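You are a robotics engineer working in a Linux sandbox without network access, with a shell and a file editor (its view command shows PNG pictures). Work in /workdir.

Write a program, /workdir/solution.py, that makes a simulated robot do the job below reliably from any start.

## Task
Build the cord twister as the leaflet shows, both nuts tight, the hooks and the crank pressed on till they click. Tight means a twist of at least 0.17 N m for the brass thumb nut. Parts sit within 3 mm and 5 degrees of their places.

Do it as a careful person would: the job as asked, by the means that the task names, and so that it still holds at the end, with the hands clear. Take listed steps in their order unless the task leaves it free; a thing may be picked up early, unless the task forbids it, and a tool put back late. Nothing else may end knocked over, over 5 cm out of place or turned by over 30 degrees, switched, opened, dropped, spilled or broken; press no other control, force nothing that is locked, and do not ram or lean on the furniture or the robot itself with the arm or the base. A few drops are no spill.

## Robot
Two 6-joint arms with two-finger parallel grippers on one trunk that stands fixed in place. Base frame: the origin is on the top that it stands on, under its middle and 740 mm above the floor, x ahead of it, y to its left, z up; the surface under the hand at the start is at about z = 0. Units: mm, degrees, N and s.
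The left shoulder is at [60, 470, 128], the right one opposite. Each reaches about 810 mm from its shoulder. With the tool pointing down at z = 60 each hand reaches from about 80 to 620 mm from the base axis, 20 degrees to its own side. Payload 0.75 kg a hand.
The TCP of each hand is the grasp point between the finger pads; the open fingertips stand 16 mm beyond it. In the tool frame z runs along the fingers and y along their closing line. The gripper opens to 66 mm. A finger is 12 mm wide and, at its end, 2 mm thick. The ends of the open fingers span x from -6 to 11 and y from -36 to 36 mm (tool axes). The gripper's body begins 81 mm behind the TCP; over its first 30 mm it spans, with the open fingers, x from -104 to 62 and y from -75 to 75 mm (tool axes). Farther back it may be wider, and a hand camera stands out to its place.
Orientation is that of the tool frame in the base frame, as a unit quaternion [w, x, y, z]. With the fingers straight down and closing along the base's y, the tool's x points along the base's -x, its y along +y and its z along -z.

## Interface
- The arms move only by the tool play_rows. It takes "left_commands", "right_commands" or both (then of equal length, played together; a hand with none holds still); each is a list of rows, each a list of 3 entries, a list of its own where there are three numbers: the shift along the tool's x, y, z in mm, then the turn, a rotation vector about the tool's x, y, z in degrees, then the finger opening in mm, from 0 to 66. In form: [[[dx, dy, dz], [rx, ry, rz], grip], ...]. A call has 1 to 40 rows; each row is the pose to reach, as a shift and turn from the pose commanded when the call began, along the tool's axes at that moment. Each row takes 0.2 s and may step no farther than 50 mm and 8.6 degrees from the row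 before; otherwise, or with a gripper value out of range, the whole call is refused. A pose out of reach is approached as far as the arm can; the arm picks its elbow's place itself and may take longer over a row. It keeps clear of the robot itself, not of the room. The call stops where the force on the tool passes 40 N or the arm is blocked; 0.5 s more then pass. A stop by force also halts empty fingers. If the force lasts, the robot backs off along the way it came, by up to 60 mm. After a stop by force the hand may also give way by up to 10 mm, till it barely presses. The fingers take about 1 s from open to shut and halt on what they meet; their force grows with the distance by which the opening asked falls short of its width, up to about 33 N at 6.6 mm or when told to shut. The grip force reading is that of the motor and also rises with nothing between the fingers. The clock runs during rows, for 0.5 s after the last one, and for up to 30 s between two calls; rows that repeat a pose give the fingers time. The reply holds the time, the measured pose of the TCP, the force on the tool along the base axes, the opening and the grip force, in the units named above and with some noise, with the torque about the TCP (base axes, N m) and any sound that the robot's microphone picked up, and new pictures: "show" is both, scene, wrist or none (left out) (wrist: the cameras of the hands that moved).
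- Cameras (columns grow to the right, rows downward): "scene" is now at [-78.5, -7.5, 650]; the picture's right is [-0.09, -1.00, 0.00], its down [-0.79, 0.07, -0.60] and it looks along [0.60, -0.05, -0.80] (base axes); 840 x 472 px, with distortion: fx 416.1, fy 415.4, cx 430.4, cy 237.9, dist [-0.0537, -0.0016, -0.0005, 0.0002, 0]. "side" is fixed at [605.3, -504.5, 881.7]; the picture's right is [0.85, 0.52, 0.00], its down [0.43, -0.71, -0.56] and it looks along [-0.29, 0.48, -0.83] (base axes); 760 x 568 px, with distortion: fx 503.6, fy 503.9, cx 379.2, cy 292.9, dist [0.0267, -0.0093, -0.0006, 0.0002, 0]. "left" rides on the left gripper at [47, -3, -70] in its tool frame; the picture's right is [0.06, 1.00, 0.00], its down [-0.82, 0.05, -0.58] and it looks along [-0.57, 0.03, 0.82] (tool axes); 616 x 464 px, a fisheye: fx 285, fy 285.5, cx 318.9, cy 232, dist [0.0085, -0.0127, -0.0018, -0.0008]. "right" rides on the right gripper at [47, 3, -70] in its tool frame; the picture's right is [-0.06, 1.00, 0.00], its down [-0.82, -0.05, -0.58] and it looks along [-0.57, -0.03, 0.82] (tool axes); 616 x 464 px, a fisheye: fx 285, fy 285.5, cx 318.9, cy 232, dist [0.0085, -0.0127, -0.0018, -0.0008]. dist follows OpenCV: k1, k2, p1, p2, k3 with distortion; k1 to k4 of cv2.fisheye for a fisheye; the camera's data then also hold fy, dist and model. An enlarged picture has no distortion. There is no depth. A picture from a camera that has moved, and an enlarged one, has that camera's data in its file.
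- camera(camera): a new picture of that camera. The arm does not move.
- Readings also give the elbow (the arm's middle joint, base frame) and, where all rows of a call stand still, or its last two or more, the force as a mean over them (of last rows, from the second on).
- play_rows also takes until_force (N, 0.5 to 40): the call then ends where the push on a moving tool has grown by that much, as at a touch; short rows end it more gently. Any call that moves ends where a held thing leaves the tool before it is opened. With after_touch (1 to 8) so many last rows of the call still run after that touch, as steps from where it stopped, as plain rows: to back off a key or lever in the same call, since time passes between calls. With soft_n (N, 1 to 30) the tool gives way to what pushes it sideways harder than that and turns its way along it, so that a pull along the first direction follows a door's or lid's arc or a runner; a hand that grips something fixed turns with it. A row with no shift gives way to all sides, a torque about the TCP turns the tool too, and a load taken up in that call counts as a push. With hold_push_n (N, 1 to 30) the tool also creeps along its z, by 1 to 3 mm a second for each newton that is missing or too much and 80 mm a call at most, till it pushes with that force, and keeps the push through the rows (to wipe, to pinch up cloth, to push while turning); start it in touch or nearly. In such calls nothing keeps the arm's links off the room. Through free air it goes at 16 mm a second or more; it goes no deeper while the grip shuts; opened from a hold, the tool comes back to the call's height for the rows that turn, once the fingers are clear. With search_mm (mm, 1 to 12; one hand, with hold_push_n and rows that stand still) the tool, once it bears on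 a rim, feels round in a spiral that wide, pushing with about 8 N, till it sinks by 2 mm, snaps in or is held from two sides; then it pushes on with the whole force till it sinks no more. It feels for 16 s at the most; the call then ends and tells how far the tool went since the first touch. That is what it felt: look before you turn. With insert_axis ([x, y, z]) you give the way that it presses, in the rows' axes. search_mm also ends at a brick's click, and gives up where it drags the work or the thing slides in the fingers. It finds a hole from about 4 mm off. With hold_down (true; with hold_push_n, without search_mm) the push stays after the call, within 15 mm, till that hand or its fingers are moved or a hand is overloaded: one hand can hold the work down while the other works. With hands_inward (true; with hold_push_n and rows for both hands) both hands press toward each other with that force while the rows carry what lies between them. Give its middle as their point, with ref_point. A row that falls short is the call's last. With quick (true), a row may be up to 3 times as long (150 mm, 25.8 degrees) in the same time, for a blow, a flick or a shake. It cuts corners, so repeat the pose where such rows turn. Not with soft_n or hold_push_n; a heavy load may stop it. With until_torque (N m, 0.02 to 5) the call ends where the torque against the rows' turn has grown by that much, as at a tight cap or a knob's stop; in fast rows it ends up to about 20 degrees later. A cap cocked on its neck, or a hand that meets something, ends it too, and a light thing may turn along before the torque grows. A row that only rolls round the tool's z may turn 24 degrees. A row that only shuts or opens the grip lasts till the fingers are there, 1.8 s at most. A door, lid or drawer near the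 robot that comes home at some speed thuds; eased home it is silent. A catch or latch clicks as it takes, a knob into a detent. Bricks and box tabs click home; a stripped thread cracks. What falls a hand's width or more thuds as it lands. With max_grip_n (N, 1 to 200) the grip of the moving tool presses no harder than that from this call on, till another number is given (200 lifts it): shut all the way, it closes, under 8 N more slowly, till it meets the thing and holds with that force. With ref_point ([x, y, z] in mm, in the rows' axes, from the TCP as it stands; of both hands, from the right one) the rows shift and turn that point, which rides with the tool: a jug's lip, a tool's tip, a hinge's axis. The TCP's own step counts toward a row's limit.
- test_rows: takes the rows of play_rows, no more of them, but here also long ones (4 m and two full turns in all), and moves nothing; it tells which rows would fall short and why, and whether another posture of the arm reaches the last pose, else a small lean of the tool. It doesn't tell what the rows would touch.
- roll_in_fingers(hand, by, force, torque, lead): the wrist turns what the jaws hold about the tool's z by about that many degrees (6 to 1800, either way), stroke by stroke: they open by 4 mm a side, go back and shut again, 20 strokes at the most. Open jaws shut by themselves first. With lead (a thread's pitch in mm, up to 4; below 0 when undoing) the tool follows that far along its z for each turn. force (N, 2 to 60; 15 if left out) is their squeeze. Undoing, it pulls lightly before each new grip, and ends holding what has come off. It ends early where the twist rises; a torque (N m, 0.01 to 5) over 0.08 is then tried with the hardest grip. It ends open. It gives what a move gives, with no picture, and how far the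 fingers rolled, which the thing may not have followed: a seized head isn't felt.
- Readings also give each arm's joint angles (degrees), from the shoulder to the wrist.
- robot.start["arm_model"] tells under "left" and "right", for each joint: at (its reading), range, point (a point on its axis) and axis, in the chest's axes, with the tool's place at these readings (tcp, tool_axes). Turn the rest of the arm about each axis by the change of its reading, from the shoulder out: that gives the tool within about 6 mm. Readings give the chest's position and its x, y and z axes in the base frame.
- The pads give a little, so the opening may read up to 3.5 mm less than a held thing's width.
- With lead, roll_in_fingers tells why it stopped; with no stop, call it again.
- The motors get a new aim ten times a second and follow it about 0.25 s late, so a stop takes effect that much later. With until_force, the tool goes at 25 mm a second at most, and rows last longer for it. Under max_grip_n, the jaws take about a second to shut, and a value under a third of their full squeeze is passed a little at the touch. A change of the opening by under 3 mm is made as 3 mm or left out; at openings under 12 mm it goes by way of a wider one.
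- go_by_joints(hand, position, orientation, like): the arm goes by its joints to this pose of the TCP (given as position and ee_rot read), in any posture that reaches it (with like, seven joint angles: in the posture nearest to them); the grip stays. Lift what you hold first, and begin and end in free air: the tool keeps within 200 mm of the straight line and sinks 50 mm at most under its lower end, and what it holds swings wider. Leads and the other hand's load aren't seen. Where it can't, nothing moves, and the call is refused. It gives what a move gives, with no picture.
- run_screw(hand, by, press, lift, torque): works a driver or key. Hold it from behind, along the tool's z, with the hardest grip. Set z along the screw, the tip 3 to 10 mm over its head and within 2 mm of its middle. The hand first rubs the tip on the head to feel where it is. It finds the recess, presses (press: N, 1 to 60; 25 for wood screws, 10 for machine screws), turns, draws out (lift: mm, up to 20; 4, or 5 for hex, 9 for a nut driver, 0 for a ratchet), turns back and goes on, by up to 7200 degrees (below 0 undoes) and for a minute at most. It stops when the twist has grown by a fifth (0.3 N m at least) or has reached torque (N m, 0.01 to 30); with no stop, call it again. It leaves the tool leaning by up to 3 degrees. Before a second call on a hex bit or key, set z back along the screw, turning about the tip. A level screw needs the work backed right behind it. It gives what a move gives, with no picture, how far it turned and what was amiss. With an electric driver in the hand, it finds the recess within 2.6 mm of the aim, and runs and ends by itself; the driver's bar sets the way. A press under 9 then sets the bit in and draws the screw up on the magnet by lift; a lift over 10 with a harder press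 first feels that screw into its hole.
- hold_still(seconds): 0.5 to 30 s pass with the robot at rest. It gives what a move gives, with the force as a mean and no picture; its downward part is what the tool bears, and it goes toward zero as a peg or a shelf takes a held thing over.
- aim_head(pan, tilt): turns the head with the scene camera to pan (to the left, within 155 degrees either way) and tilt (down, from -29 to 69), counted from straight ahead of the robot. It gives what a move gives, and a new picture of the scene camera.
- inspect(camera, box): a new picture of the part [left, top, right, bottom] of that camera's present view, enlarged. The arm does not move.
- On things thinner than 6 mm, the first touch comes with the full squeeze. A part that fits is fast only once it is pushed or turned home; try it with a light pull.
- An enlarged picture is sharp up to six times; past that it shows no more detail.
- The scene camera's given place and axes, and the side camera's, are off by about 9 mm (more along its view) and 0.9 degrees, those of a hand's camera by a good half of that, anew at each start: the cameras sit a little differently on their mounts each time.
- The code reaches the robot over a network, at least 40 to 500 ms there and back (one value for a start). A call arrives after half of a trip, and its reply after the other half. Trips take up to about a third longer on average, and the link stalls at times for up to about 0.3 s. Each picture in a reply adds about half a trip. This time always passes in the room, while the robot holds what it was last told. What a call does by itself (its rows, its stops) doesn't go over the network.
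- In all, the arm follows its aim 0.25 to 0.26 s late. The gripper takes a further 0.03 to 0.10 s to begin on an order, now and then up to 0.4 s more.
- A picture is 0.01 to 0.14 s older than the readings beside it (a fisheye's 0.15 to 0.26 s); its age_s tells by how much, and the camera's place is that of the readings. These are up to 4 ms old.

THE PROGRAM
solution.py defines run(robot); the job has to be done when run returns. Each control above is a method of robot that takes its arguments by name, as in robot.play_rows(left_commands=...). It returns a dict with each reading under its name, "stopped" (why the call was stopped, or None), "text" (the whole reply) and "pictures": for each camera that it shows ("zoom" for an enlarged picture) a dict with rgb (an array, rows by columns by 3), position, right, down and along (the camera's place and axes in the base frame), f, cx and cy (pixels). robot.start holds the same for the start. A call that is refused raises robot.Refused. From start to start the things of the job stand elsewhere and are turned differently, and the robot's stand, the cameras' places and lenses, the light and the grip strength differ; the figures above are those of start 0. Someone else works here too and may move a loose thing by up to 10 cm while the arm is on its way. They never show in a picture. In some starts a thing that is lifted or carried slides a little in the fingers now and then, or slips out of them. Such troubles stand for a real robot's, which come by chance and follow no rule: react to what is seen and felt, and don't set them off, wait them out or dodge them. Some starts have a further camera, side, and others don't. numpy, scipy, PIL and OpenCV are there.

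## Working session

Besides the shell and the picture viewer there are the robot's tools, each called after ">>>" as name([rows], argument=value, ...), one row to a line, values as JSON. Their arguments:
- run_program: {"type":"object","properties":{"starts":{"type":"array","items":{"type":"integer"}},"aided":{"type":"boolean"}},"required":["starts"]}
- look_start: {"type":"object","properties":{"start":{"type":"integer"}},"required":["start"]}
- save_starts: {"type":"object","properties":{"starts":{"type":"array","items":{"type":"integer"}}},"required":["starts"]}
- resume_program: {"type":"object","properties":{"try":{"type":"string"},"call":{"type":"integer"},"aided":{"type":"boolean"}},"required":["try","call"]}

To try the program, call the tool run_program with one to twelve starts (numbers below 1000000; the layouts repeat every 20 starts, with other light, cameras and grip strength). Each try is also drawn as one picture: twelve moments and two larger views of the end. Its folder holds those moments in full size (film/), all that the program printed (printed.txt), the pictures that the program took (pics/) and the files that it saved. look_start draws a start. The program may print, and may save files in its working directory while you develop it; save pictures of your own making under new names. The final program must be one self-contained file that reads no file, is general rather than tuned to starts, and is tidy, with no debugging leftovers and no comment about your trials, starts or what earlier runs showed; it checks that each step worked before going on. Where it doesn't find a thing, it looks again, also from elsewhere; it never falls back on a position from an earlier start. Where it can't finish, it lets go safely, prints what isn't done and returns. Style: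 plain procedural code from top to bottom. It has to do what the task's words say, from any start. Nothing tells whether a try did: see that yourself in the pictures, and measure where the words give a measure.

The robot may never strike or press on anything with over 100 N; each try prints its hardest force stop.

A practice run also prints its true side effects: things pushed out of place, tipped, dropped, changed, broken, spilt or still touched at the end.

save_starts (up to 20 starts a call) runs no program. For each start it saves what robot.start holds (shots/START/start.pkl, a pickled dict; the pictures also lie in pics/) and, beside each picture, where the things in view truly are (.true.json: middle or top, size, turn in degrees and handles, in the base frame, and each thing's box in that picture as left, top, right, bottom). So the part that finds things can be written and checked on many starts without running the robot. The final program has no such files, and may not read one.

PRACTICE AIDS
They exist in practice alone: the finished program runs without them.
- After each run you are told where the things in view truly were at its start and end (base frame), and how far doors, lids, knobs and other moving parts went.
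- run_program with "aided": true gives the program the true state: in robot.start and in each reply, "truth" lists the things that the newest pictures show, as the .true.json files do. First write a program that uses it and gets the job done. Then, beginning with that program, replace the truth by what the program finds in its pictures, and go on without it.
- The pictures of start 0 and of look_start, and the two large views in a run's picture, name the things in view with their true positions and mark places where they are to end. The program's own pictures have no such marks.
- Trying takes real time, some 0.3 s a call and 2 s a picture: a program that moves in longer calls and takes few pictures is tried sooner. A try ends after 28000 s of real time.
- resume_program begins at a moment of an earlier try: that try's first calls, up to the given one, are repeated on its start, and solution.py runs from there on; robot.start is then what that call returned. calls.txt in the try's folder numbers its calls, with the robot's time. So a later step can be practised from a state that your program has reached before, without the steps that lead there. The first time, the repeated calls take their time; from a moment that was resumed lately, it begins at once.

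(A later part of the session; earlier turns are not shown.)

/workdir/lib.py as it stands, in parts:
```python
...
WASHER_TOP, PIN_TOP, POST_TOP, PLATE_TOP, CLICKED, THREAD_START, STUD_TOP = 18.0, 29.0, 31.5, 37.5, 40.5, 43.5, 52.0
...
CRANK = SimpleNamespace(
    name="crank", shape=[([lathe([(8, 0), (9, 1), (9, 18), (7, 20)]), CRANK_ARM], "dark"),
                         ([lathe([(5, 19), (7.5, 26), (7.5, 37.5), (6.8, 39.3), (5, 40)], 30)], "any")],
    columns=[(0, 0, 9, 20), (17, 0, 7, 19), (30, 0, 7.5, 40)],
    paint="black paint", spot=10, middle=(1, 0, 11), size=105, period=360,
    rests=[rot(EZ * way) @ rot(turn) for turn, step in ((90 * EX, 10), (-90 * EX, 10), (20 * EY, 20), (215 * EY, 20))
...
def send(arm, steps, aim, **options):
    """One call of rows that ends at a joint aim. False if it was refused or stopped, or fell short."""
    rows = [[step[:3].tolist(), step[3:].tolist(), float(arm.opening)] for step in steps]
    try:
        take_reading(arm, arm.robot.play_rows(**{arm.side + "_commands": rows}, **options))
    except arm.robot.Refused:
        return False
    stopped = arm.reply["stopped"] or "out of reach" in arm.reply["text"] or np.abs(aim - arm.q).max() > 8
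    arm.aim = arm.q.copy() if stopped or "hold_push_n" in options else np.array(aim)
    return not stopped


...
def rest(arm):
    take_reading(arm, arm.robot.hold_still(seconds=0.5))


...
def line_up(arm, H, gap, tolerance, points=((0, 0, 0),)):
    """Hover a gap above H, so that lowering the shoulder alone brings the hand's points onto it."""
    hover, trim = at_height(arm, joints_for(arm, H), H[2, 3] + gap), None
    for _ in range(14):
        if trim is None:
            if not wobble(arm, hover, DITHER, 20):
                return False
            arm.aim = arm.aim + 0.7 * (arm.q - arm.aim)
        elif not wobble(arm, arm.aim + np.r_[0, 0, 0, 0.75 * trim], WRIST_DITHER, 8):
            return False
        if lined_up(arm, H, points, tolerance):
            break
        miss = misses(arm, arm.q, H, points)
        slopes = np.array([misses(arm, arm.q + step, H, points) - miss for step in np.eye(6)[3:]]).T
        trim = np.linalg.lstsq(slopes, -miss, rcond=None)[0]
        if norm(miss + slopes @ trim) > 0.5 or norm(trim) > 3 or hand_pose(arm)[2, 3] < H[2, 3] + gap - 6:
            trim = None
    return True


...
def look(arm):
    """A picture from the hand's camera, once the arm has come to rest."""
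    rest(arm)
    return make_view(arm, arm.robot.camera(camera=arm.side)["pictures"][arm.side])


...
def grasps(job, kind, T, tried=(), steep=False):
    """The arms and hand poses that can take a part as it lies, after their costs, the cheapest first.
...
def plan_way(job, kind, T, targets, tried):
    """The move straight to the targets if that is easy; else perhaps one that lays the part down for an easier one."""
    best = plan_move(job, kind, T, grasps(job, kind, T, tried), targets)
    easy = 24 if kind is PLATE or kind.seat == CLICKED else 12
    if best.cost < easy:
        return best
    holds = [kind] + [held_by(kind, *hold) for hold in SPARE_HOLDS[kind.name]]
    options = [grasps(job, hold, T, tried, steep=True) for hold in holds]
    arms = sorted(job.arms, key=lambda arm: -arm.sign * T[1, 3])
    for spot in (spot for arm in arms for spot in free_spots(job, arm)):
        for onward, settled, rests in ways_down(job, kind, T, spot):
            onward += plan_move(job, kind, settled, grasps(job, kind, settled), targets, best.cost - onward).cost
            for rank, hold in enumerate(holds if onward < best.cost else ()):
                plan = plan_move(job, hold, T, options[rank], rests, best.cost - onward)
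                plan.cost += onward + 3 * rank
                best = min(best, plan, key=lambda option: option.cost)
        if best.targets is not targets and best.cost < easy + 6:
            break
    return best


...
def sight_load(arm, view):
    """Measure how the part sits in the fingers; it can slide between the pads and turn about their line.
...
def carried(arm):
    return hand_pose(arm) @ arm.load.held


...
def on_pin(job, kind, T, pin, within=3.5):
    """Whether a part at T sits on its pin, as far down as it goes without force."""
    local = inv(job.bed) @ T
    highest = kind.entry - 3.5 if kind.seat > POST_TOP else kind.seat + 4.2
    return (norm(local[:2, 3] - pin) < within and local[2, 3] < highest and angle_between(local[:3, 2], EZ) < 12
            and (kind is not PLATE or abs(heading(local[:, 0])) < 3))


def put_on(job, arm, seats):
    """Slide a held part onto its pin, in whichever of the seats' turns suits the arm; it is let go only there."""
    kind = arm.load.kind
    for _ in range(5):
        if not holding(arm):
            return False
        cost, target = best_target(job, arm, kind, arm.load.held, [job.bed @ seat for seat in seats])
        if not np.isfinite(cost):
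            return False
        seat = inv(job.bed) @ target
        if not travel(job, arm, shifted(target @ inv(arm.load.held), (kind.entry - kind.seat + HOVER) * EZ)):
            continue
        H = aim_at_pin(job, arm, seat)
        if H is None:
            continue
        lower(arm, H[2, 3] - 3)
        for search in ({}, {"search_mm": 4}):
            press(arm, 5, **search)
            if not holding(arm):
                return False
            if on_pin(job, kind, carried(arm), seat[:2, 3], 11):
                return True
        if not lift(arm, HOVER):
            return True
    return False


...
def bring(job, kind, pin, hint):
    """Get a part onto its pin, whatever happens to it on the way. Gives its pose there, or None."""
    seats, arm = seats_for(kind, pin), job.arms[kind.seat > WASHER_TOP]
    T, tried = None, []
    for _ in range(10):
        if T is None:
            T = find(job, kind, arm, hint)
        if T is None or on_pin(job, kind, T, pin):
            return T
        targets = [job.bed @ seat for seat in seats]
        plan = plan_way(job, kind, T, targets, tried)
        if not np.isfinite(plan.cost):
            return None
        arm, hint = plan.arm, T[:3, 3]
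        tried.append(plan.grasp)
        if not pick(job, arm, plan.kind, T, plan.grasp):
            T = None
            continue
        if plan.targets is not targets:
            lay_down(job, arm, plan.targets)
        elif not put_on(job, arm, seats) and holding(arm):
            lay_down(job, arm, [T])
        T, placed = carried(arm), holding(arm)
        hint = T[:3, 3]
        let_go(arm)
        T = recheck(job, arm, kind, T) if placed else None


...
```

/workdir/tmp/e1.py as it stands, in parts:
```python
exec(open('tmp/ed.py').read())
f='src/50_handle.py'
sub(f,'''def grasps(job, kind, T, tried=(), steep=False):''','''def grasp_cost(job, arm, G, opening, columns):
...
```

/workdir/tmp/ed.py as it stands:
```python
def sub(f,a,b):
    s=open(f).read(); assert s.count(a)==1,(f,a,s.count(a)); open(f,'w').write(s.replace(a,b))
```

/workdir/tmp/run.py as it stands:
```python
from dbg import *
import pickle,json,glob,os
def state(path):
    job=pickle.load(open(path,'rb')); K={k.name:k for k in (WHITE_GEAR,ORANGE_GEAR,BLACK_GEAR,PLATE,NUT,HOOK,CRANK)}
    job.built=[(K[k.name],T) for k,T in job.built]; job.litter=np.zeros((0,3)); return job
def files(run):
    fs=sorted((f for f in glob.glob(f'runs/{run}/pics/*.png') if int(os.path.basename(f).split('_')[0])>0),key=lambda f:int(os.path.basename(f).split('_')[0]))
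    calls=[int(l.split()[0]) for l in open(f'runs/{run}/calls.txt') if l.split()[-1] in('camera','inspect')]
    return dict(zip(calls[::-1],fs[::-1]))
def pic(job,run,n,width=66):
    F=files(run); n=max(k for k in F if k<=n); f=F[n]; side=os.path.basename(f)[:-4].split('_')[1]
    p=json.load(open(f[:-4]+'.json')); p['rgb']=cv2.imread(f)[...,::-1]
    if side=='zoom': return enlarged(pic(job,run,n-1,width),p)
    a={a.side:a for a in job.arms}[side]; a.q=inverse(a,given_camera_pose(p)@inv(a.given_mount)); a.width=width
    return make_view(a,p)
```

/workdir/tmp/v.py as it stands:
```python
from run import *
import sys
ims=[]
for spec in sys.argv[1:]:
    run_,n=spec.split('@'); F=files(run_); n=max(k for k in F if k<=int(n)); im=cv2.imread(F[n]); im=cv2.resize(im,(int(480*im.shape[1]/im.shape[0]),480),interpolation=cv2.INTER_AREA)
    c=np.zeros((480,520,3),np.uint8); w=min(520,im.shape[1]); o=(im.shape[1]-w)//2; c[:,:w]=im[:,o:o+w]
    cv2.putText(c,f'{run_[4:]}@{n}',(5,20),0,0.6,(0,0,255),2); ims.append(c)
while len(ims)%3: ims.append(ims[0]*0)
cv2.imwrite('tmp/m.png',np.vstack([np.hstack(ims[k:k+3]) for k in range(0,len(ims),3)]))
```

```bash
cd /workdir && cp final_046.py solution.py; grep -c "#### DROP" runs/051_*/trace.txt | tr '\n' ' '; for s in 40 48 55 57; do echo; echo "=== $s"; n=$(grep -n "#### DROP" runs/051_start$s/trace.txt | tail -1 | cut -d: -f1); tail -n +$n runs/051_start$s/trace.txt | grep -vE "lag|free_spots|  bed s|lower True|  find |cut short|lift True" | cut -c1-165 | head -44; done
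```

```text
runs/051_start40/trace.txt:2 runs/051_start43/trace.txt:9 runs/051_start45/trace.txt:9 runs/051_start48/trace.txt:7 runs/051_start50/trace.txt:9 runs/051_start53/trace.txt:9 runs/051_start55/trace.txt:4 runs/051_start57/trace.txt:9 
=== 40
[269 361]   #### DROP orange gear bed-local [-102.8   13.2    0. ] [([-101.0, 52.0, 28.0], 123), ([-65.0, 27.0, 35.0], 0)]
[269 361]  put_on False
[278 380]   fit_part orange gear s0.85 n285 [264.9  76.4  37.6] t123 h-17 | err [ 4.6 -1.9  0.4] true t123 y95.0
[282 385]   fit_part orange gear s0.87 n250 [264.8  76.3  37.5] t123 h-17 | err [ 4.4 -2.   0.3] true t123 y95.0
[289 443]  plan_way 32.0 left yaw163 pitch-0 q[ 60.  27.  89.   0.  67. -42.] RELAY to [266.  225.   24.8] t123 h-17
[301 462]   reach_round s0.74 n240 moved [-0.4  0.1  0.4] grip-in-hand [ 0.6 -0.6 -3.9] F[-1.4  4.2 -4.4]
[304 467]  pick False w31.0
[312 477]   fit_part orange gear s0.85 n219 [224.8 143.   21.5] t123 h-157 | err [ 4.7 -1.4  0.2] true t123 y-5.0
[319 516]  plan_way 36.0 left yaw194 pitch45 q[  89.   21.  119.  -53.   65. -139.] RELAY to [284.  220.   16.3] t40 h163
[330 533]        >> play_rows stopped in row 14 (left hand): the force on the tool passed its limit at 40 N (the readings are from after the stop); the commanded pos
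[331 534]    lower False off 28.7
[331 534]   reach_round s0.90 n222 moved None grip-in-hand None F[-1.2 -0.3 -0.7]
[331 534]  pick False w26.1
[339 544]   fit_part orange gear s0.87 n204 [216.  106.2  21.3] t124 h129 | err [ 5.1 -0.8 -0.1] true t123 y56.0
[346 573]  plan_way 30.9 left yaw129 pitch45 q[  77.    7.  143. -121.   24. -141.] RELAY to [176.  334.   16.3] t40 h-178
[359 592]    lower False off 25.0
[359 592]   reach_round s0.93 n244 moved None grip-in-hand None F[ 1.7 -3.1  3.7]
[359 592]  pick False w26.2
[368 602]   fit_part orange gear s0.90 n209 [218.5 108.4  20.9] t123 h134 | err [ 4.7 -1.2  0.7] true t123 y52.0
[375 641]  plan_way 48.4 left yaw134 pitch45 q[  79.    7.  142. -111.   27. -136.] RELAY to [176.  332.   16.3] t40 h-160
[386 657]    lower False off 24.1
[386 657]   reach_round s0.97 n241 moved None grip-in-hand None F[ 2.7 -3.   2.1]
[386 657]  pick False w26.2
[395 667]   fit_part orange gear s0.86 n196 [228.3 124.4  21.3] t124 h166 | err [ 5.6 -1.2 -0.1] true t123 y45.0
[402 707]  plan_way 42.8 left yaw166 pitch45 q[  88.   15.  129.  -69.   50. -128.] RELAY to [176.  334.   16.3] t40 h-157
[414 724]    lower False off 35.4
[414 724]   reach_round s0.95 n236 moved None grip-in-hand None F[ 0.  -4.4 -4.4]
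[414 724]  pick False w26.1
[422 733]   fit_part orange gear s0.83 n174 [219.6 108.3  20.8] t124 h133 | err [ 5.  -1.3 -0.6] true t123 y50.0
[429 781]  plan_way 70.9 left yaw133 pitch45 q[  78.    7.  142. -113.   27. -137.] RELAY to [176.  336.   16.3] t40 h-157
[441 800]        >> play_rows stopped in row 21 (left hand): the force on the tool passed its limit at 40 N (the readings are from after the stop); the commanded pos
[442 800]    lower False off 22.6
[442 800]   reach_round s0.92 n179 moved None grip-in-hand None F[-0.6  0.7  2.2]
[442 800]  pick False w26.2
[451 811]   fit_part orange gear s0.91 n244 [230.2 147.   21.3] t123 h-153 | err [ 5.4 -1.4  1.1] true t123 y-34.0
[458 865]  plan_way 64.5 right yaw207 pitch38 q[ 86.  51.  57. -40.  56.  76.] RELAY to [ 206.  -118.    16.3] t40 h160
[470 885]    lower False off 19.3
[470 885]   reach_round s0.89 n214 moved None grip-in-hand None F[ 2.3 11.2  0.3]
[470 885]  pick False w26.1
[481 900]   fit_part orange gear s0.86 n209 [233.4 123.4  21. ] t124 h163 | err [ 4.8 -1.4 -0.4] true t123 y45.0
[488 965]  plan_way HOLD32.2 54.3 left yaw163 pitch45 q[  84.   13.  130.  -72.   46. -124.] RELAY to [176.  334.   16.3] t40 h160
[500 981]   reach_round s0.93 n198 moved [-1.   1.1 -0.2] grip-in-hand [-0.5 -1.1 -2.3] F[ 0.1 -4.1 -5.1]
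[502 984]  pick True w32.0
[507 995]  press 4 [168.4 343.1  13.3] t32 h103 F[ 0.3 -0.7  2.8] 

=== 48
[1171 2535]   #### DROP hook bed-local [-37.1 -30.5   0. ] [([-10.0, -25.0, 24.0], 90), ([-66.0, 29.0, 60.0], 0)]
[1171 2535]  put_on False
[1181 2552]   fit_part hook s0.70 n113 [230.4 -43.7  24.9] t88 h15 | err [ 1.1 -3.8  1.6] true t90 y-77.0
[1185 2561]   fit_part hook s0.87 n112 [230.4 -43.4  23.9] t90 h14 | err [ 1.2 -3.8 -0.1] true t90 y-77.0
[1192 2596]  plan_way none
[1192 2596] bring ==== hook None

=== 55
[523 791]   #### DROP thumb nut bed-local [ 28.6 -18.7   0. ] [([32.0, -27.0, 28.0], 90), ([-64.0, 218.0, 13.0], 0)]
[523 791]  put_on False
[537 825]   fit_part thumb nut s0.90 n208 [ 322.1 -218.2    7.1] t0 h-3 | err [ 5.1 -0.1  1.1] true t0 y-93.0
[537 827]  plan_way 1.5 right yaw225 pitch10 q[ 44.   8. 122.   1.  40.  -1.]
[550 849]   reach_round s0.89 n279 moved [-1.1 -0.4 -0.7] grip-in-hand [ 0.2 -1.6 -5.7] F[-0.4  1.5 -3.3]
[552 851]  pick True w22.3
[556 859]   load s0.87 n162 [ 0.4  0.2 -6. ] turn [-0.2  0.1 -1.3] [448.9 -41.4  85.3] t0 h5 | err [ 3.9 -2.3  0.3] true t0 y-85.0
[560 867]   load s0.83 n155 [ 0.4  0.2 -6. ] turn [-0.   0.1 -0. ] [447.4 -40.3  56.6] t0 h5 | err [ 3.4 -2.3  0.6] true t1 y-85.0
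[564 875]   lower False off 3.5
[565 880]   press 5 [448.3 -38.8  52.5] t1 h5 F[6.9 8.4 8.1] 
[566 895]       >> play_rows the right tool went since the first touch: [-1.1, -2.4, -9.3] / stopped in row 10 (right hand): it sank and bears again, or is held from
[566 895]   press 5 [447.3 -41.   43.4] t2 h5 F[1.2 0.1 2.9] 
[566 895]  put_on True
[572 908]  fit_part thumb nut s0.92 n261 [447.8 -40.7  43.4] t1 h-9 | err [ 3.8 -1.7  0.4] true t0 y-84.0
[572 908] bring ==== thumb nut [-105.9   -0.1   43.4] t1 h-164
[572 909]  from_the_top right lean 0 [48. 55. 34.  1. 92. 78.]
[572 909]  stroke_span (-155, 155)
[583 922]  reach_round s0.77 n256 moved [-0.1 -0.5  0.1] grip-in-hand [-3.7 -0.4 -6.1] F[-7.9 -8.8 -3. ]
[589 933]  centre_on True s0.85 n277 nut z43.4 in-hand [-0.7 -0.  -4.1] z43.3
[591 959]  roll True q6 140 z44.9 w22.3 tq 0.01 ax 0.006
[600 973]  centre_on False s0.86 n274 nut z42.5 in-hand [ 1.2 -0.  -6.4] z40.1
[607 985]  fit_part thumb nut s0.91 n253 [447.8 -40.8  42.7] t1 h57 | err [ 3.8 -1.8  0.7] true t0 y-18.0
[607 985]  from_the_top right lean 0 [48. 55. 34.  1. 92. 78.]
[607 985]  stroke_span (-155, 155)
[618 998]  reach_round s0.81 n268 moved [-0.4 -0.7 -0.2] grip-in-hand [-2.   0.5 -8.9] F[ 5.2  5.9 -4. ]
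[623 1004]  centre_on True s0.87 n277 nut z42.6 in-hand [-0.3  0.1  1.3] z47.9
[625 1032]  roll True q6 139 z46.0 w22.3 tq 0.05 ax 0.046
[631 1042]  centre_on True s0.86 n280 nut z41.5 in-hand [-0.6  0.2  0.8] z46.3
[633 1067]  roll True q6 139 z45.7 w22.7 tq 0.04 ax 0.045
[639 1078]  centre_on True s0.86 n281 nut z40.8 in-hand [-0.2 -0.1  1.9] z46.7
[641 1103]  roll True q6 139 z47.7 w22.9 tq 0.03 ax 0.035
[646 1112]  centre_on True s0.88 n289 nut z40.2 in-hand [-0.2 -0.6  0.5] z44.7
[648 1136]  roll True q6 139 z48.7 w22.9 tq 0.05 ax 0.047
[653 1144]  centre_on True s0.86 n279 nut z39.3 in-hand [0.2 0.5 2.6] z45.8
[655 1175]   !! MOVED cord twister bed [-1. -2. -2.]
[655 1175]  roll True q6 139 z41.9 w22.3 tq 0.07 ax 0.076
[663 1190]  centre_on True s0.84 n265 nut z38.4 in-hand [-0.1 -0.6  2.5] z44.8
[665 1215]  roll True q6 139 z44.6 w22.3 tq 0.07 ax 0.062
[672 1227]  centre_on True s0.85 n271 nut z37.6 in-hand [ 0.2 -0.1  3.4] z44.9
[674 1239]   !! MOVED cord twister bed [-1. -2. -2.]
[674 1239]      >> play_rows stopped in row 18 (right hand): the torque grew by the amount asked; the commanded pose is now the measured one
[674 1239]  roll False q6 -34 z45.6 w22.5 tq -0.16 ax -0.157
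[678 1250]  wrench True [0.11, 0.29] w 22.5 ([439.0, -46.0, 44.0], -111.0, 0)
[685 1260]  centre_on True s0.86 n274 nut z37.1 in-hand [ 0.6 -0.2  4.6] z45.6

=== 57
[1424 2860]   #### DROP crank bed-local [-1.9 37.4  0. ] [([14.0, 25.0, 34.0], 88)]
[1424 2860]  put_on False
[1435 2881]   fit_part crank s0.32 n50 [279.9  -2.9  29.1] t90 h-58 | err [16.2 10.3 -6.5] true t88 y30.0
[1439 2900]   fit_part crank s0.89 n113 [267.4 -11.2  25.6] t90 h-60 | err [ 0.9 -0.1  0.4] true t88 y30.0
[1443 2909]   fit_part crank s0.83 n96 [268.  -10.7  23. ] t87 h-61 | err [ 2.4  1.2 -3.5] true t88 y30.0
[1443 2909]  plan_way 22.5 right yaw-60 pitch38 q[ 48.  29.  92.  43.  57. -94.]
[1454 2921]   reach_round s0.71 n75 moved [-0.8 -0.6  0.5] grip-in-hand [-0.8 -0.2 -2.3] F[ 1.   1.4 -1.4]
[1456 2925]  pick True w13.3
[1461 2933]   load s0.84 n47 [-1.1  0.1 -2.4] turn [ 1.3 -1.6 -0.6] [331.8 -39.1  89.4] t2 h-90 | err [1.2 0.2 0.6] true t2 y-90.0
[1467 2944]   load s0.84 n48 [-1.3  0.1 -2.1] turn [-0.2  1.1  0.8] [332.6 -37.8  65.9] t2 h-91 | err [ 1.3 -0.4  0.5] true t1 y-90.0
[1470 2952]   press 5 [332.4 -37.2  50.8] t2 h-91 F[ 2.6 -0.1  7. ] 
[1471 2962]       >> play_rows the right tool went since the first touch: [3.6, -4.7, -7.4] / stopped in row 10 (right hand): it sank and bears again, or is held fro
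[1471 2962]   press 5 [336.9 -41.9  43. ] t2 h-93 F[-4.8 -3.   0.8] 
[1471 2962]  put_on True
[1477 2970]  fit_part crank s0.41 n43 [337.  -47.1  37.5] t8 h-88 | err [-4.9  3.8 20.8] true t95 y-130.0
[1481 2973]  fit_part crank s0.34 n38 [335.9 -40.   41.1] t4 h-95 | err [-5.2 12.6 25.7] true t95 y-130.0
[1485 2978]  fit_part crank s0.41 n44 [336.7 -39.8  44.1] t9 h-101 | err [-10.3  13.2  28.2] true t95 y-130.0
[1492 2996]   fit_part crank s0.30 n31 [358.1 -97.9   1.1] t41 h145 | err [ -5.2 -29.1 -24.3] true t95 y-130.0
[1496 3016]   fit_part crank s0.43 n73 [255.8 -94.7  35.5] t70 h106 | err [-77.   -5.8   7.4] true t95 y-130.0
[1503 3040]   fit_part crank s0.42 n74 [294.9 -84.8  51.8] t91 h106 | err [-38.    5.2  16. ] true t95 y-130.0
[1507 3061]   fit_part crank s0.42 n66 [255.1 -96.7  49. ] t77 h105 | err [-77.7  -6.9  16.4] true t95 y-130.0
[1511 3080]   fit_part crank s0.44 n54 [201.6 -97.8  46.7] t88 h-166 | err [-161.5  -26.1    2.4] true t95 y-130.0
[1518 3102]   fit_part crank s0.44 n47 [202.6 -97.6  42.8] t86 h-166 | err [-161.2  -22.     8.9] true t95 y-130.0
[1522 3121]   fit_part crank s0.46 n87 [179.5 -36.6  55.4] t97 h-76 | err [-165.9   10.1    7.4] true t95 y-130.0
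[1529 3137]   fit_part crank s0.38 n54 [ 490.7 -239.1   26.7] t167 h64 | err [ 164.7 -163.6  -25.6] true t95 y-130.0
[1533 3147]   fit_part crank s0.35 n14 [ 485.  -233.3    8.7] t85 h-99 | err [ 127.  -183.6  -24.4] true t95 y-130.0
[1544 3170]   fit_part crank s0.46 n84 [364.4 -71.1  44.9] t77 h106 | err [31.4 18.8 12.9] true t95 y-130.0
[1548 3181]   fit_part crank s0.29 n42 [ 510.5 -132.5   12. ] t99 h-85 | err [185.1 -83.8 -27.3] true t95 y-130.0
[1552 3191]   fit_part crank s0.38 n24 [ 527.4 -166.1   13.9] t108 h87 | err [173.5 -78.7 -24.9] true t95 y-130.0
[1570 3213]   fit_part crank s0.40 n60 [488.2 199.9  19.2] t117 h-179 | err [129.4 252.6 -24.2] true t95 y-130.0
[1574 3222]   fit_part crank s0.33 n43 [528.4 150.5  13.7] t79 h-123 | err [188.4 193.4 -17.9] true t95 y-130.0
[1581 3241]   fit_part crank s0.30 n3 [210.8 -28.4   3.1] t21 h-118 | err [-139.    20.5  -18. ] true t95 y-130.0
[1588 3265]   fit_part crank s0.46 n74 [332.2 -47.6  63.5] t143 h-34 | err [11.1  7.5 20.9] true t95 y-130.0
[1601 3296]   fit_part crank s0.33 n55 [384.3 -58.9  54.2] t142 h169 | err [20.1 10.2 11.9] true t95 y-130.0
[1605 3315]   fit_part crank s0.37 n66 [320.6 -87.5  52.6] t66 h101 | err [-37.4  -5.4  26.5] true t95 y-130.0
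[1609 3336]   fit_part crank s0.53 n48 [309.1 -56.4  17.8] t34 h-25 | err [-15.7  -4.6  -7. ] true t95 y-130.0
[1613 3350]   fit_part crank s0.32 n42 [ 518.4 -132.     8. ] t79 h-131 | err [173.4 -89.  -29.1] true t95 y-130.0
[1620 3375]   fit_part crank s0.74 n20 [240.2 -86.3  13.9] t52 h-164 | err [-124.3  -25.7  -19.6] true t95 y-130.0
[1624 3396]   fit_part crank s0.40 n47 [300.5 -84.2  36.4] t76 h101 | err [-58.1  -0.4   4.3] true t95 y-130.0
[1628 3418]   fit_part crank s0.46 n16 [176.4 -84.1   2.2] t19 h-17 | err [-146.9  -25.4  -18.1] true t95 y-130.0
[1632 3432]   fit_part crank s0.63 n102 [ 517.2 -107.2    8.6] t128 h-99 | err [174.5 -64.5 -27.9] true t95 y-130.0
[1640 3471]  plan_way 34.8 right yaw72 pitch-30 q[ 29.  32.  90.  27.  37. 118.] RELAY to [ 332.4 -210.5  -18.7] t90 h101
[1644 3481]    !! MOVED leaflet [20.  8.  8.]
[1647 3482]   reach_round s0.33 n52 moved None grip-in-hand None F[-0.2  0.2  5.4]
```

```bash
cd /workdir && cat > tmp/n4.py <<'E'
import glob,re,numpy as np
tot={}
for f in sorted(glob.glob('runs/0[345]*/trace.txt')):
    r=int(f[5:8])
    if r<34: continue
    L=open(f).read().split('\n')
    for i,l in enumerate(L):
        m=re.search(r'bring ==== ([a-z ]+) ',l)
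        if m: tot[m[1]]=tot.get(m[1],0)+1
        m=re.search(r'went since the first touch: (\[.*?\]) / (.*)',l)
        if m:
            v=np.array(eval(m[1])); rest=L[i+1:i+12]
            kind=next((re.search(r'bring ==== ([a-z ]+) ',x)[1] for x in L[i:] if 'bring ====' in x),'?')
            ok='put_on True' in rest[1] if len(rest)>1 else None
            fit=next((re.search(r's0\.\d+|s1\.00',x)[0]+' '+x.split('true')[-1][:5] for x in rest if 'fit_part' in x),'')
            if np.hypot(*v[:2])>3 or not ok: print(f[5:-10],L[i].split()[0][1:],kind,v,round(np.hypot(*v[:2]),1),m[2].split('): ')[-1][:28],ok,fit if ok else '')
            tot['search '+kind]=tot.get('search '+kind,0)+1
print(tot)
E
python tmp/n4.py; ./tr.sh 051_start57 1457 1472 330; grep -n "def follow_bed" -A22 src/40_calib.py
```

```text
034_start38 231 white gear [ 0.8  2.4 -7.7] 2.5 it sank and bears again, or  False 
034_start38 246 white gear [ 0.2  0.1 -3.5] 0.2 it sank and bears again, or  False 
034_start38 288 white gear [-0.2  0.5 -0.8] 0.5 it sank and bears again, or  False 
034_start38 569 orange gear [-0.8  2.9 -6.3] 3.0 it sank and bears again, or  False 
034_start38 603 orange gear [ -0.6   4.6 -12.2] 4.6 it sank and bears again, or  True s0.90  t0 y
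034_start41 721 thumb nut [ 3.6  3.8 -8.5] 5.2 it sank and bears again, or  False 
034_start52 187 orange gear [-2.1  3.4 -8.9] 4.0 it sank and bears again, or  True s0.94  t0 y
034_start52 952 crank [ -3.3   1.4 -10.9] 3.6 it sank and bears again, or  True s0.99  t0 y
035_start30 864 hook [ -2.5  -4.2 -10.6] 4.9 it sank and bears again, or  True s0.88  t0 y
035_start39 770 hook [-1.9  2.5 -9.8] 3.1 it sank and bears again, or  True s0.83  t0 y
036_start62 540 thumb nut [-1.6 -3.6 -8.9] 3.9 it sank and bears again, or  True s0.91  t0 y
036_start63 425 thumb nut [-1.8 -3.4 -9.2] 3.8 it sank and bears again, or  True s0.93  t0 y
036_start65 583 thumb nut [-3.6 -4.6 -8.3] 5.8 it sank and bears again, or  True s0.92  t0 y
036_start67 252 orange gear [ -1.4   4.2 -10.3] 4.4 it sank and bears again, or  True s0.90  t0 y
038_start70 107 white gear [ -2.1   4.9 -10.7] 5.3 it sank and bears again, or  True s0.94  t0 y
038_start71 446 thumb nut [-2.2 -3.6 -9.4] 4.2 it sank and bears again, or  True s0.91  t0 y
038_start73 432 cover plate [ -1.6  -2.6 -21.5] 3.1 it sank and bears again, or  True s0.90  t0 y
038_start73 1040 crank [ -0.8  -4.5 -10.9] 4.6 it sank and bears again, or  True s0.93  t0 y
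038_start74 350 cover plate [  0.7  -4.5 -22.6] 4.6 it sank and bears again, or  True s0.95  t0 y
038_start76 1034 crank [ -0.9  -2.9 -10.9] 3.0 it sank and bears again, or  True s0.86  t0 y
038_start77 1107 crank [  0.1  -4.6 -10.4] 4.6 it sank and bears again, or  True s0.96  t0 y
038_start78 281 orange gear [ 2.4  1.3 -5. ] 2.7 it sank and bears again, or  False 
038_start78 801 hook [  0.2  -4.2 -10.9] 4.2 it sank and bears again, or  True s0.92  t0 y
038_start79 151 white gear [ 0.3 -0.2 -2.8] 0.4 it sank and bears again, or  False 
044_start83 412 thumb nut [-2.1 -4.4 -9.6] 4.9 it sank and bears again, or  True s0.92  t0 y
044_start85 460 thumb nut [ 12.5   2.2 -15. ] 12.7 it sank and bears again, or  False 
044_start85 476 thumb nut [-3.2 -3.9 -9.1] 5.0 it sank and bears again, or  True s0.89  t0 y
044_start89 205 orange gear [ 1.6  3.4 -7.3] 3.8 it sank and bears again, or  False 
044_start89 284 orange gear [  1.5   2.6 -10.7] 3.0 it sank and bears again, or  True s0.95  t0 y
044_start92 441 thumb nut [-1.3 -3.1 -9.5] 3.4 it sank and bears again, or  True s0.87  t0 y
044_start97 279 orange gear [ 0.9  1.2 -5.2] 1.5 it sank and bears again, or  False 
044_start97 300 orange gear [  1.    4.4 -10.9] 4.5 it sank and bears again, or  True s0.96  t0 y
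044_start98 204 orange gear [-0.1  0.6 -5.2] 0.6 it sank and bears again, or  False 
045_start81 627 thumb nut [-1.  -3.3 -6.4] 3.4 it sank and bears again, or  True s0.82  t0 y
045_start81 1038 crank [ -3.1  -0.5 -10.4] 3.1 it sank and bears again, or  True s0.92  t0 y
045_start82 398 thumb nut [-1.9  4.1 -9.1] 4.5 it sank and bears again, or  True s0.53  t0 y
045_start82 557 thumb nut [-1.4 -4.  -8.4] 4.2 it sank and bears again, or  True s0.88  t0 y
045_start86 580 thumb nut [-2.  -3.8 -8.8] 4.3 it sank and bears again, or  True s0.86  t0 y
045_start90 331 black gear [-1.3  2.8 -4.3] 3.1 it sank and bears again, or  True s0.88  t0 y
045_start91 256 orange gear [ -3.4   3.6 -10.7] 5.0 it sank and bears again, or  True s0.93  t0 y
045_start95 240 orange gear [ -1.4   3.2 -11.1] 3.5 it sank and bears again, or  True s0.95  t0 y
045_start96 389 cover plate [ -1.2  -3.9 -21.2] 4.1 it sank and bears again, or  True s0.94  t0 y
045_start96 579 thumb nut [-2.2 -5.3 -9.5] 5.7 it sank and bears again, or  True s0.89  t0 y
045_start99 116 white gear [-0.4 -0.2 -5.2] 0.4 it sank and bears again, or  False 
051_start40 103 white gear [ -1.5   3.3 -10.4] 3.6 it sank and bears again, or  True s0.96  t0 y
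051_start45 354 orange gear [ -1.7   3.5 -10.4] 3.9 it sank and bears again, or  True s0.94  t0 y
051_start48 354 orange gear [ -0.9  -5.6 -10.4] 5.7 it sank and bears again, or  True s0.93  t0 y
051_start53 794 thumb nut [-1.3  2.9 -8.9] 3.2 it sank and bears again, or  True s0.82  t0 y
051_start57 1471 crank [ 3.6 -4.7 -7.4] 5.9 it sank and bears again, or  True s0.41  t95 
{'white gear': 132, 'orange gear': 197, 'black gear': 64, 'cover plate': 68, 'thumb nut': 127, 'hook': 186, 'search crank': 19, 'crank': 60, 'search white gear': 70, 'search hook': 44, 'search orange gear': 18, 'search cover plate': 12, 'search thumb nut': 24, 'search black gear': 8}
[1461 2933]   load s0.84 n47 [-1.1  0.1 -2.4] turn [ 1.3 -1.6 -0.6] [331.8 -39.1  89.4] t2 h-90 | err [1.2 0.2 0.6] true t2 y-90.0
[1467 2944]   load s0.84 n48 [-1.3  0.1 -2.1] turn [-0.2  1.1  0.8] [332.6 -37.8  65.9] t2 h-91 | err [ 1.3 -0.4  0.5] true t1 y-90.0
[1469 2947]   lower True off 1.2
[1470 2952]   press 5 [332.4 -37.2  50.8] t2 h-91 F[ 2.6 -0.1  7. ] 
[1471 2962]       >> play_rows the right tool went since the first touch: [3.6, -4.7, -7.4] / stopped in row 10 (right hand): it sank and bears again, or is held from two sides; the commanded pose is now the measured one
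[1471 2962]   press 5 [336.9 -41.9  43. ] t2 h-93 F[-4.8 -3.   0.8] 
[1471 2962]  put_on True
131:def follow_bed(job, view, blockers=()):
132-    """The bed's pose as this view shows it, which also cancels the camera's own error; None if it has moved away."""
133-    fit = track(view, bed_shape(job), job.bed, (2, 2, 1, 0.3, 0.3, 1), (6, 4, 3, 2), blockers)
134-    if fit.support < 0.5:
135-        return None
136-    job.bed = level(fit.pose)
137-    return fit.pose
```

```bash
cd /workdir && ./py tmp/v.py 051_start57@1466 051_start57@1467 051_start57@1476 051_start57@1477 051_start40@352 051_start40@353; tail -n 4 runs/051_start55/trace.txt | cut -c1-160;  tail -n 8 runs/051_start40/trace.txt | cut -c1-160; grep -h -A7 "fit_part.*gear.* t12[0-9] " runs/035_*/trace.txt runs/051_start{43,45,48,50,53,55,57}/trace.txt | grep -E "plan_way|pick " | cut -c1-140
```

```text
[884 1805]   free_spots [[276, 252], [272, 380], [274, 312], [332, 366], [198, 138], [334, 236]]
[888 1838]   free_spots [[202, -80], [296, -318], [410, -250], [340, -206]]
[888 1860]  plan_way none
[888 1860] bring ==== thumb nut None
[529 1023]   load s0.96 n210 [ 1.2  0.4 -5. ] turn [-0.3 -2.1 -0.2] [281.  -12.9  59.6] t2 h35 | err [ 4.3 -1.4  1.6] true t0 y5.0
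[537 1041]   load s0.93 n206 [ 1.3  0.5 -5.1] turn [ 0.1 -0.2 -0. ] [278.  -16.8  39.2] t1 h34 | err [ 3.8 -1.4  1.2] true t2 y5.0
[540 1045]   lower True off 0.5
[541 1049]   press 5 [277.8 -14.8  19.7] t1 h34 F[ 0.6 -1.4  8.4] 
[541 1049]  put_on True
[543 1052]  lift True 13.1 left empty lag [ 0.   1.4  0.7 -0.1 -0.9 -0.1]
[547 1056]  fit_part orange gear s0.95 n311 [277.3 -14.2  18.8] t0 h34 | err [ 4.3 -2.2  0.8] true t0 y5.0
[547 1056] bring ==== orange gear None
[279 1103]  plan_way 34.4 left yaw-9 pitch45 q[ 45.  40.  83.  25.  98. 148.] RELAY to [250.  214.   16.3] t40 h173
[281 1083]  plan_way 34.8 left yaw-5 pitch45 q[ 53.  30. 102.  29.  82. 145.] RELAY to [254.  284.   16.3] t40 h178
[262 980]  plan_way HOLD32.2 37.4 left yaw211 pitch45 q[  66.   43.   73.  -47.   78. -114.] RELAY to [280.  292.   16.3] t40 h-158
[276 1049]  pick True w32.2
[288 431]  plan_way HOLD32.2 47.4 right yaw257 pitch10 q[ 70.  45.  56. -11.  66. -10.] RELAY to [198.  104.9  24.6] t122 h-90
[301 448]  pick True w32.6
[337 523]  plan_way 27.5 left yaw241 pitch45 q[  81.   45.   71.  -27.  103. -147.] RELAY to [176.  334.   16.3] t40 h-162
[352 541]  pick True w6.5
[282 427]  plan_way 36.9 left yaw115 pitch52 q[ 44.  31. 101.  95.  18. 105.] RELAY to [274. 346.  13.] t30 h-169
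```

View /workdir/tmp/m.png

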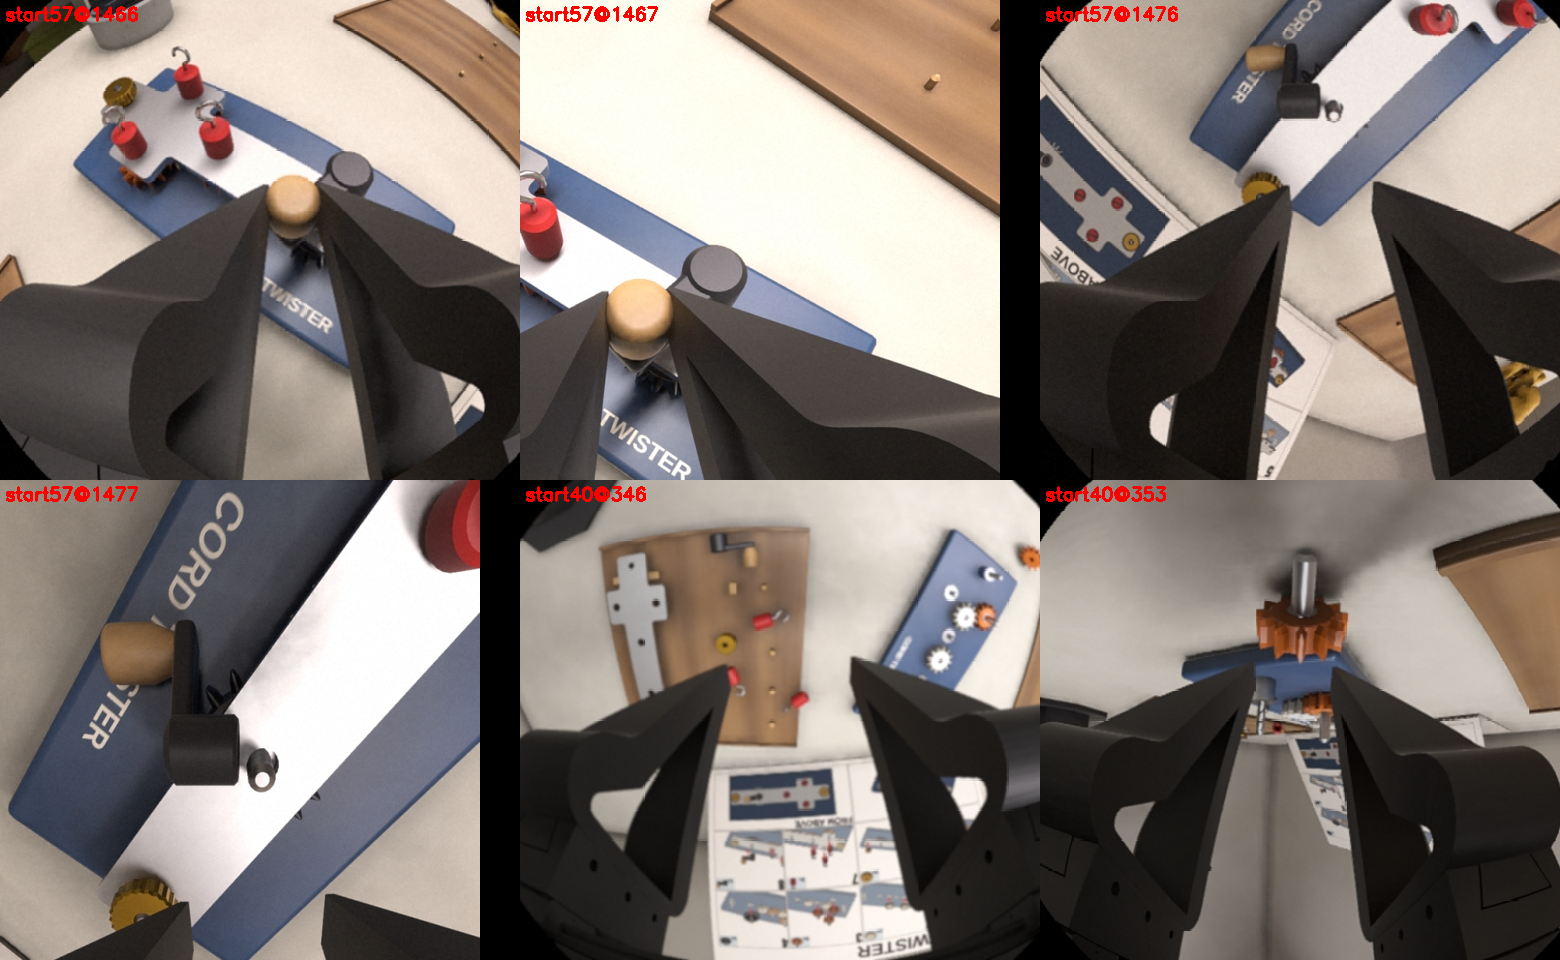

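```bash
cd /workdir && cat > tmp/e3.py <<'E'
exec(open('tmp/ed.py').read())
f='src/50_handle.py'
sub(f,'''    """The move straight to the targets if that is easy; else perhaps one that lays the part down for an easier one."""''',
'''    """The move straight to the targets if that is easy; else perhaps one that lays the part down for an easier one.
    A toppled gear is taken by its wheel, which overhangs its shaft."""''')
sub(f,'''    options = [grasps(job, hold, T, tried, steep=True) for hold in holds]
''','''    if kind.seat == WASHER_TOP and T[2, 2] < -0.2:
        holds = holds[-1:]
    options = [grasps(job, hold, T, tried, steep=True) for hold in holds]
''')
sub(f,'''    """Slide a held part onto its pin, in whichever of the seats' turns suits the arm; it is let go only there."""''',
'''    """Slide a held part onto its pin, in whichever of the seats' turns suits the arm; it is let go only there.
    The crank, held away from its bore, may tip in the fingers instead of sinking, so it gets another look."""''')
sub(f,'''                return False
            if on_pin(job, kind, carried(arm), seat[:2, 3], 11):''','''                return False
            if kind is CRANK:
                sight_load(arm, look(arm))
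            if on_pin(job, kind, carried(arm), seat[:2, 3], 11):''')
sub('src/70_build.py','for _ in range(10):','for _ in range(14):')
E
python tmp/e3.py; grep -n "def look" -A14 src/30_cam.py; ./full.sh; awk 'length>120' lib.py
for f in 036_start69 038_start71 051_start53; do echo == $f; grep -B2 -A3 "passed its limit" runs/$f/trace.txt | cut -c1-150; done
```

```text
== 036_start69
[860 4548]  press 10 [219.6 -79.2  62.9] F[-0.3 -0.7 12.8] 
[861 4565]  press 16 [219.7 -78.5  62.8] F[-1.  -2.8 18.7] 
[862 4574]      >> play_rows heard: snap / stopped in row 5 (right hand): the force on the tool passed its limit at 40 N (the readings are from after 
[862 4574]  press 22 [220.1 -79.5  62. ] F[-1.1 -3.   1.5] 
[869 4598]  fit_part hook s0.86 n134 [218.8 -82.8  41.5] t0 h-68 | err [-0.2 -0.9  0.8] true t0 y20.0
[869 4598] press_home ==== True
== 038_start71
[925 1919]  press 10 [340.9  59.6  63. ] F[ 3.3 -2.6 12.6] 
[926 1927]  press 16 [341.4  59.3  63. ] F[ 2.1 -1.1 19. ] 
[927 1933]      >> play_rows heard: snap / stopped in row 8 (left hand): the force on the tool passed its limit at 40 N (the readings are from after t
[927 1933]  press 22 [342.1  58.8  62.5] F[ 2.8 -3.   5.8] 
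[934 1942]  fit_part hook s0.86 n127 [339.6  62.   41.3] t0 h-25 | err [6.5 4.2 0.6] true t0 y71.0
[934 1942] press_home ==== True
== 051_start53
[1259 2991]  put_on False
[1262 2995]  free_spots [[202, 150], [284, 266], [176, 334], [286, 390], [196, 90], [346, 376]]
[1265 3001]      >> play_rows stopped in row 3 (left hand): the force on the tool passed its limit at 40 N (the readings are from after the stop); the
[1265 3001]      >> cut short left [ 66.  11. 114.  -1.  62.  -7.] [-0.  -3.3  0.2 -0.9  0.8 -0.4]
[1266 3002]  lower False off 7.2
[1267 3004]  press 4 [204.  155.3  18.5] t32 h173 F[ 0.4 -1.3  7.1] 
```

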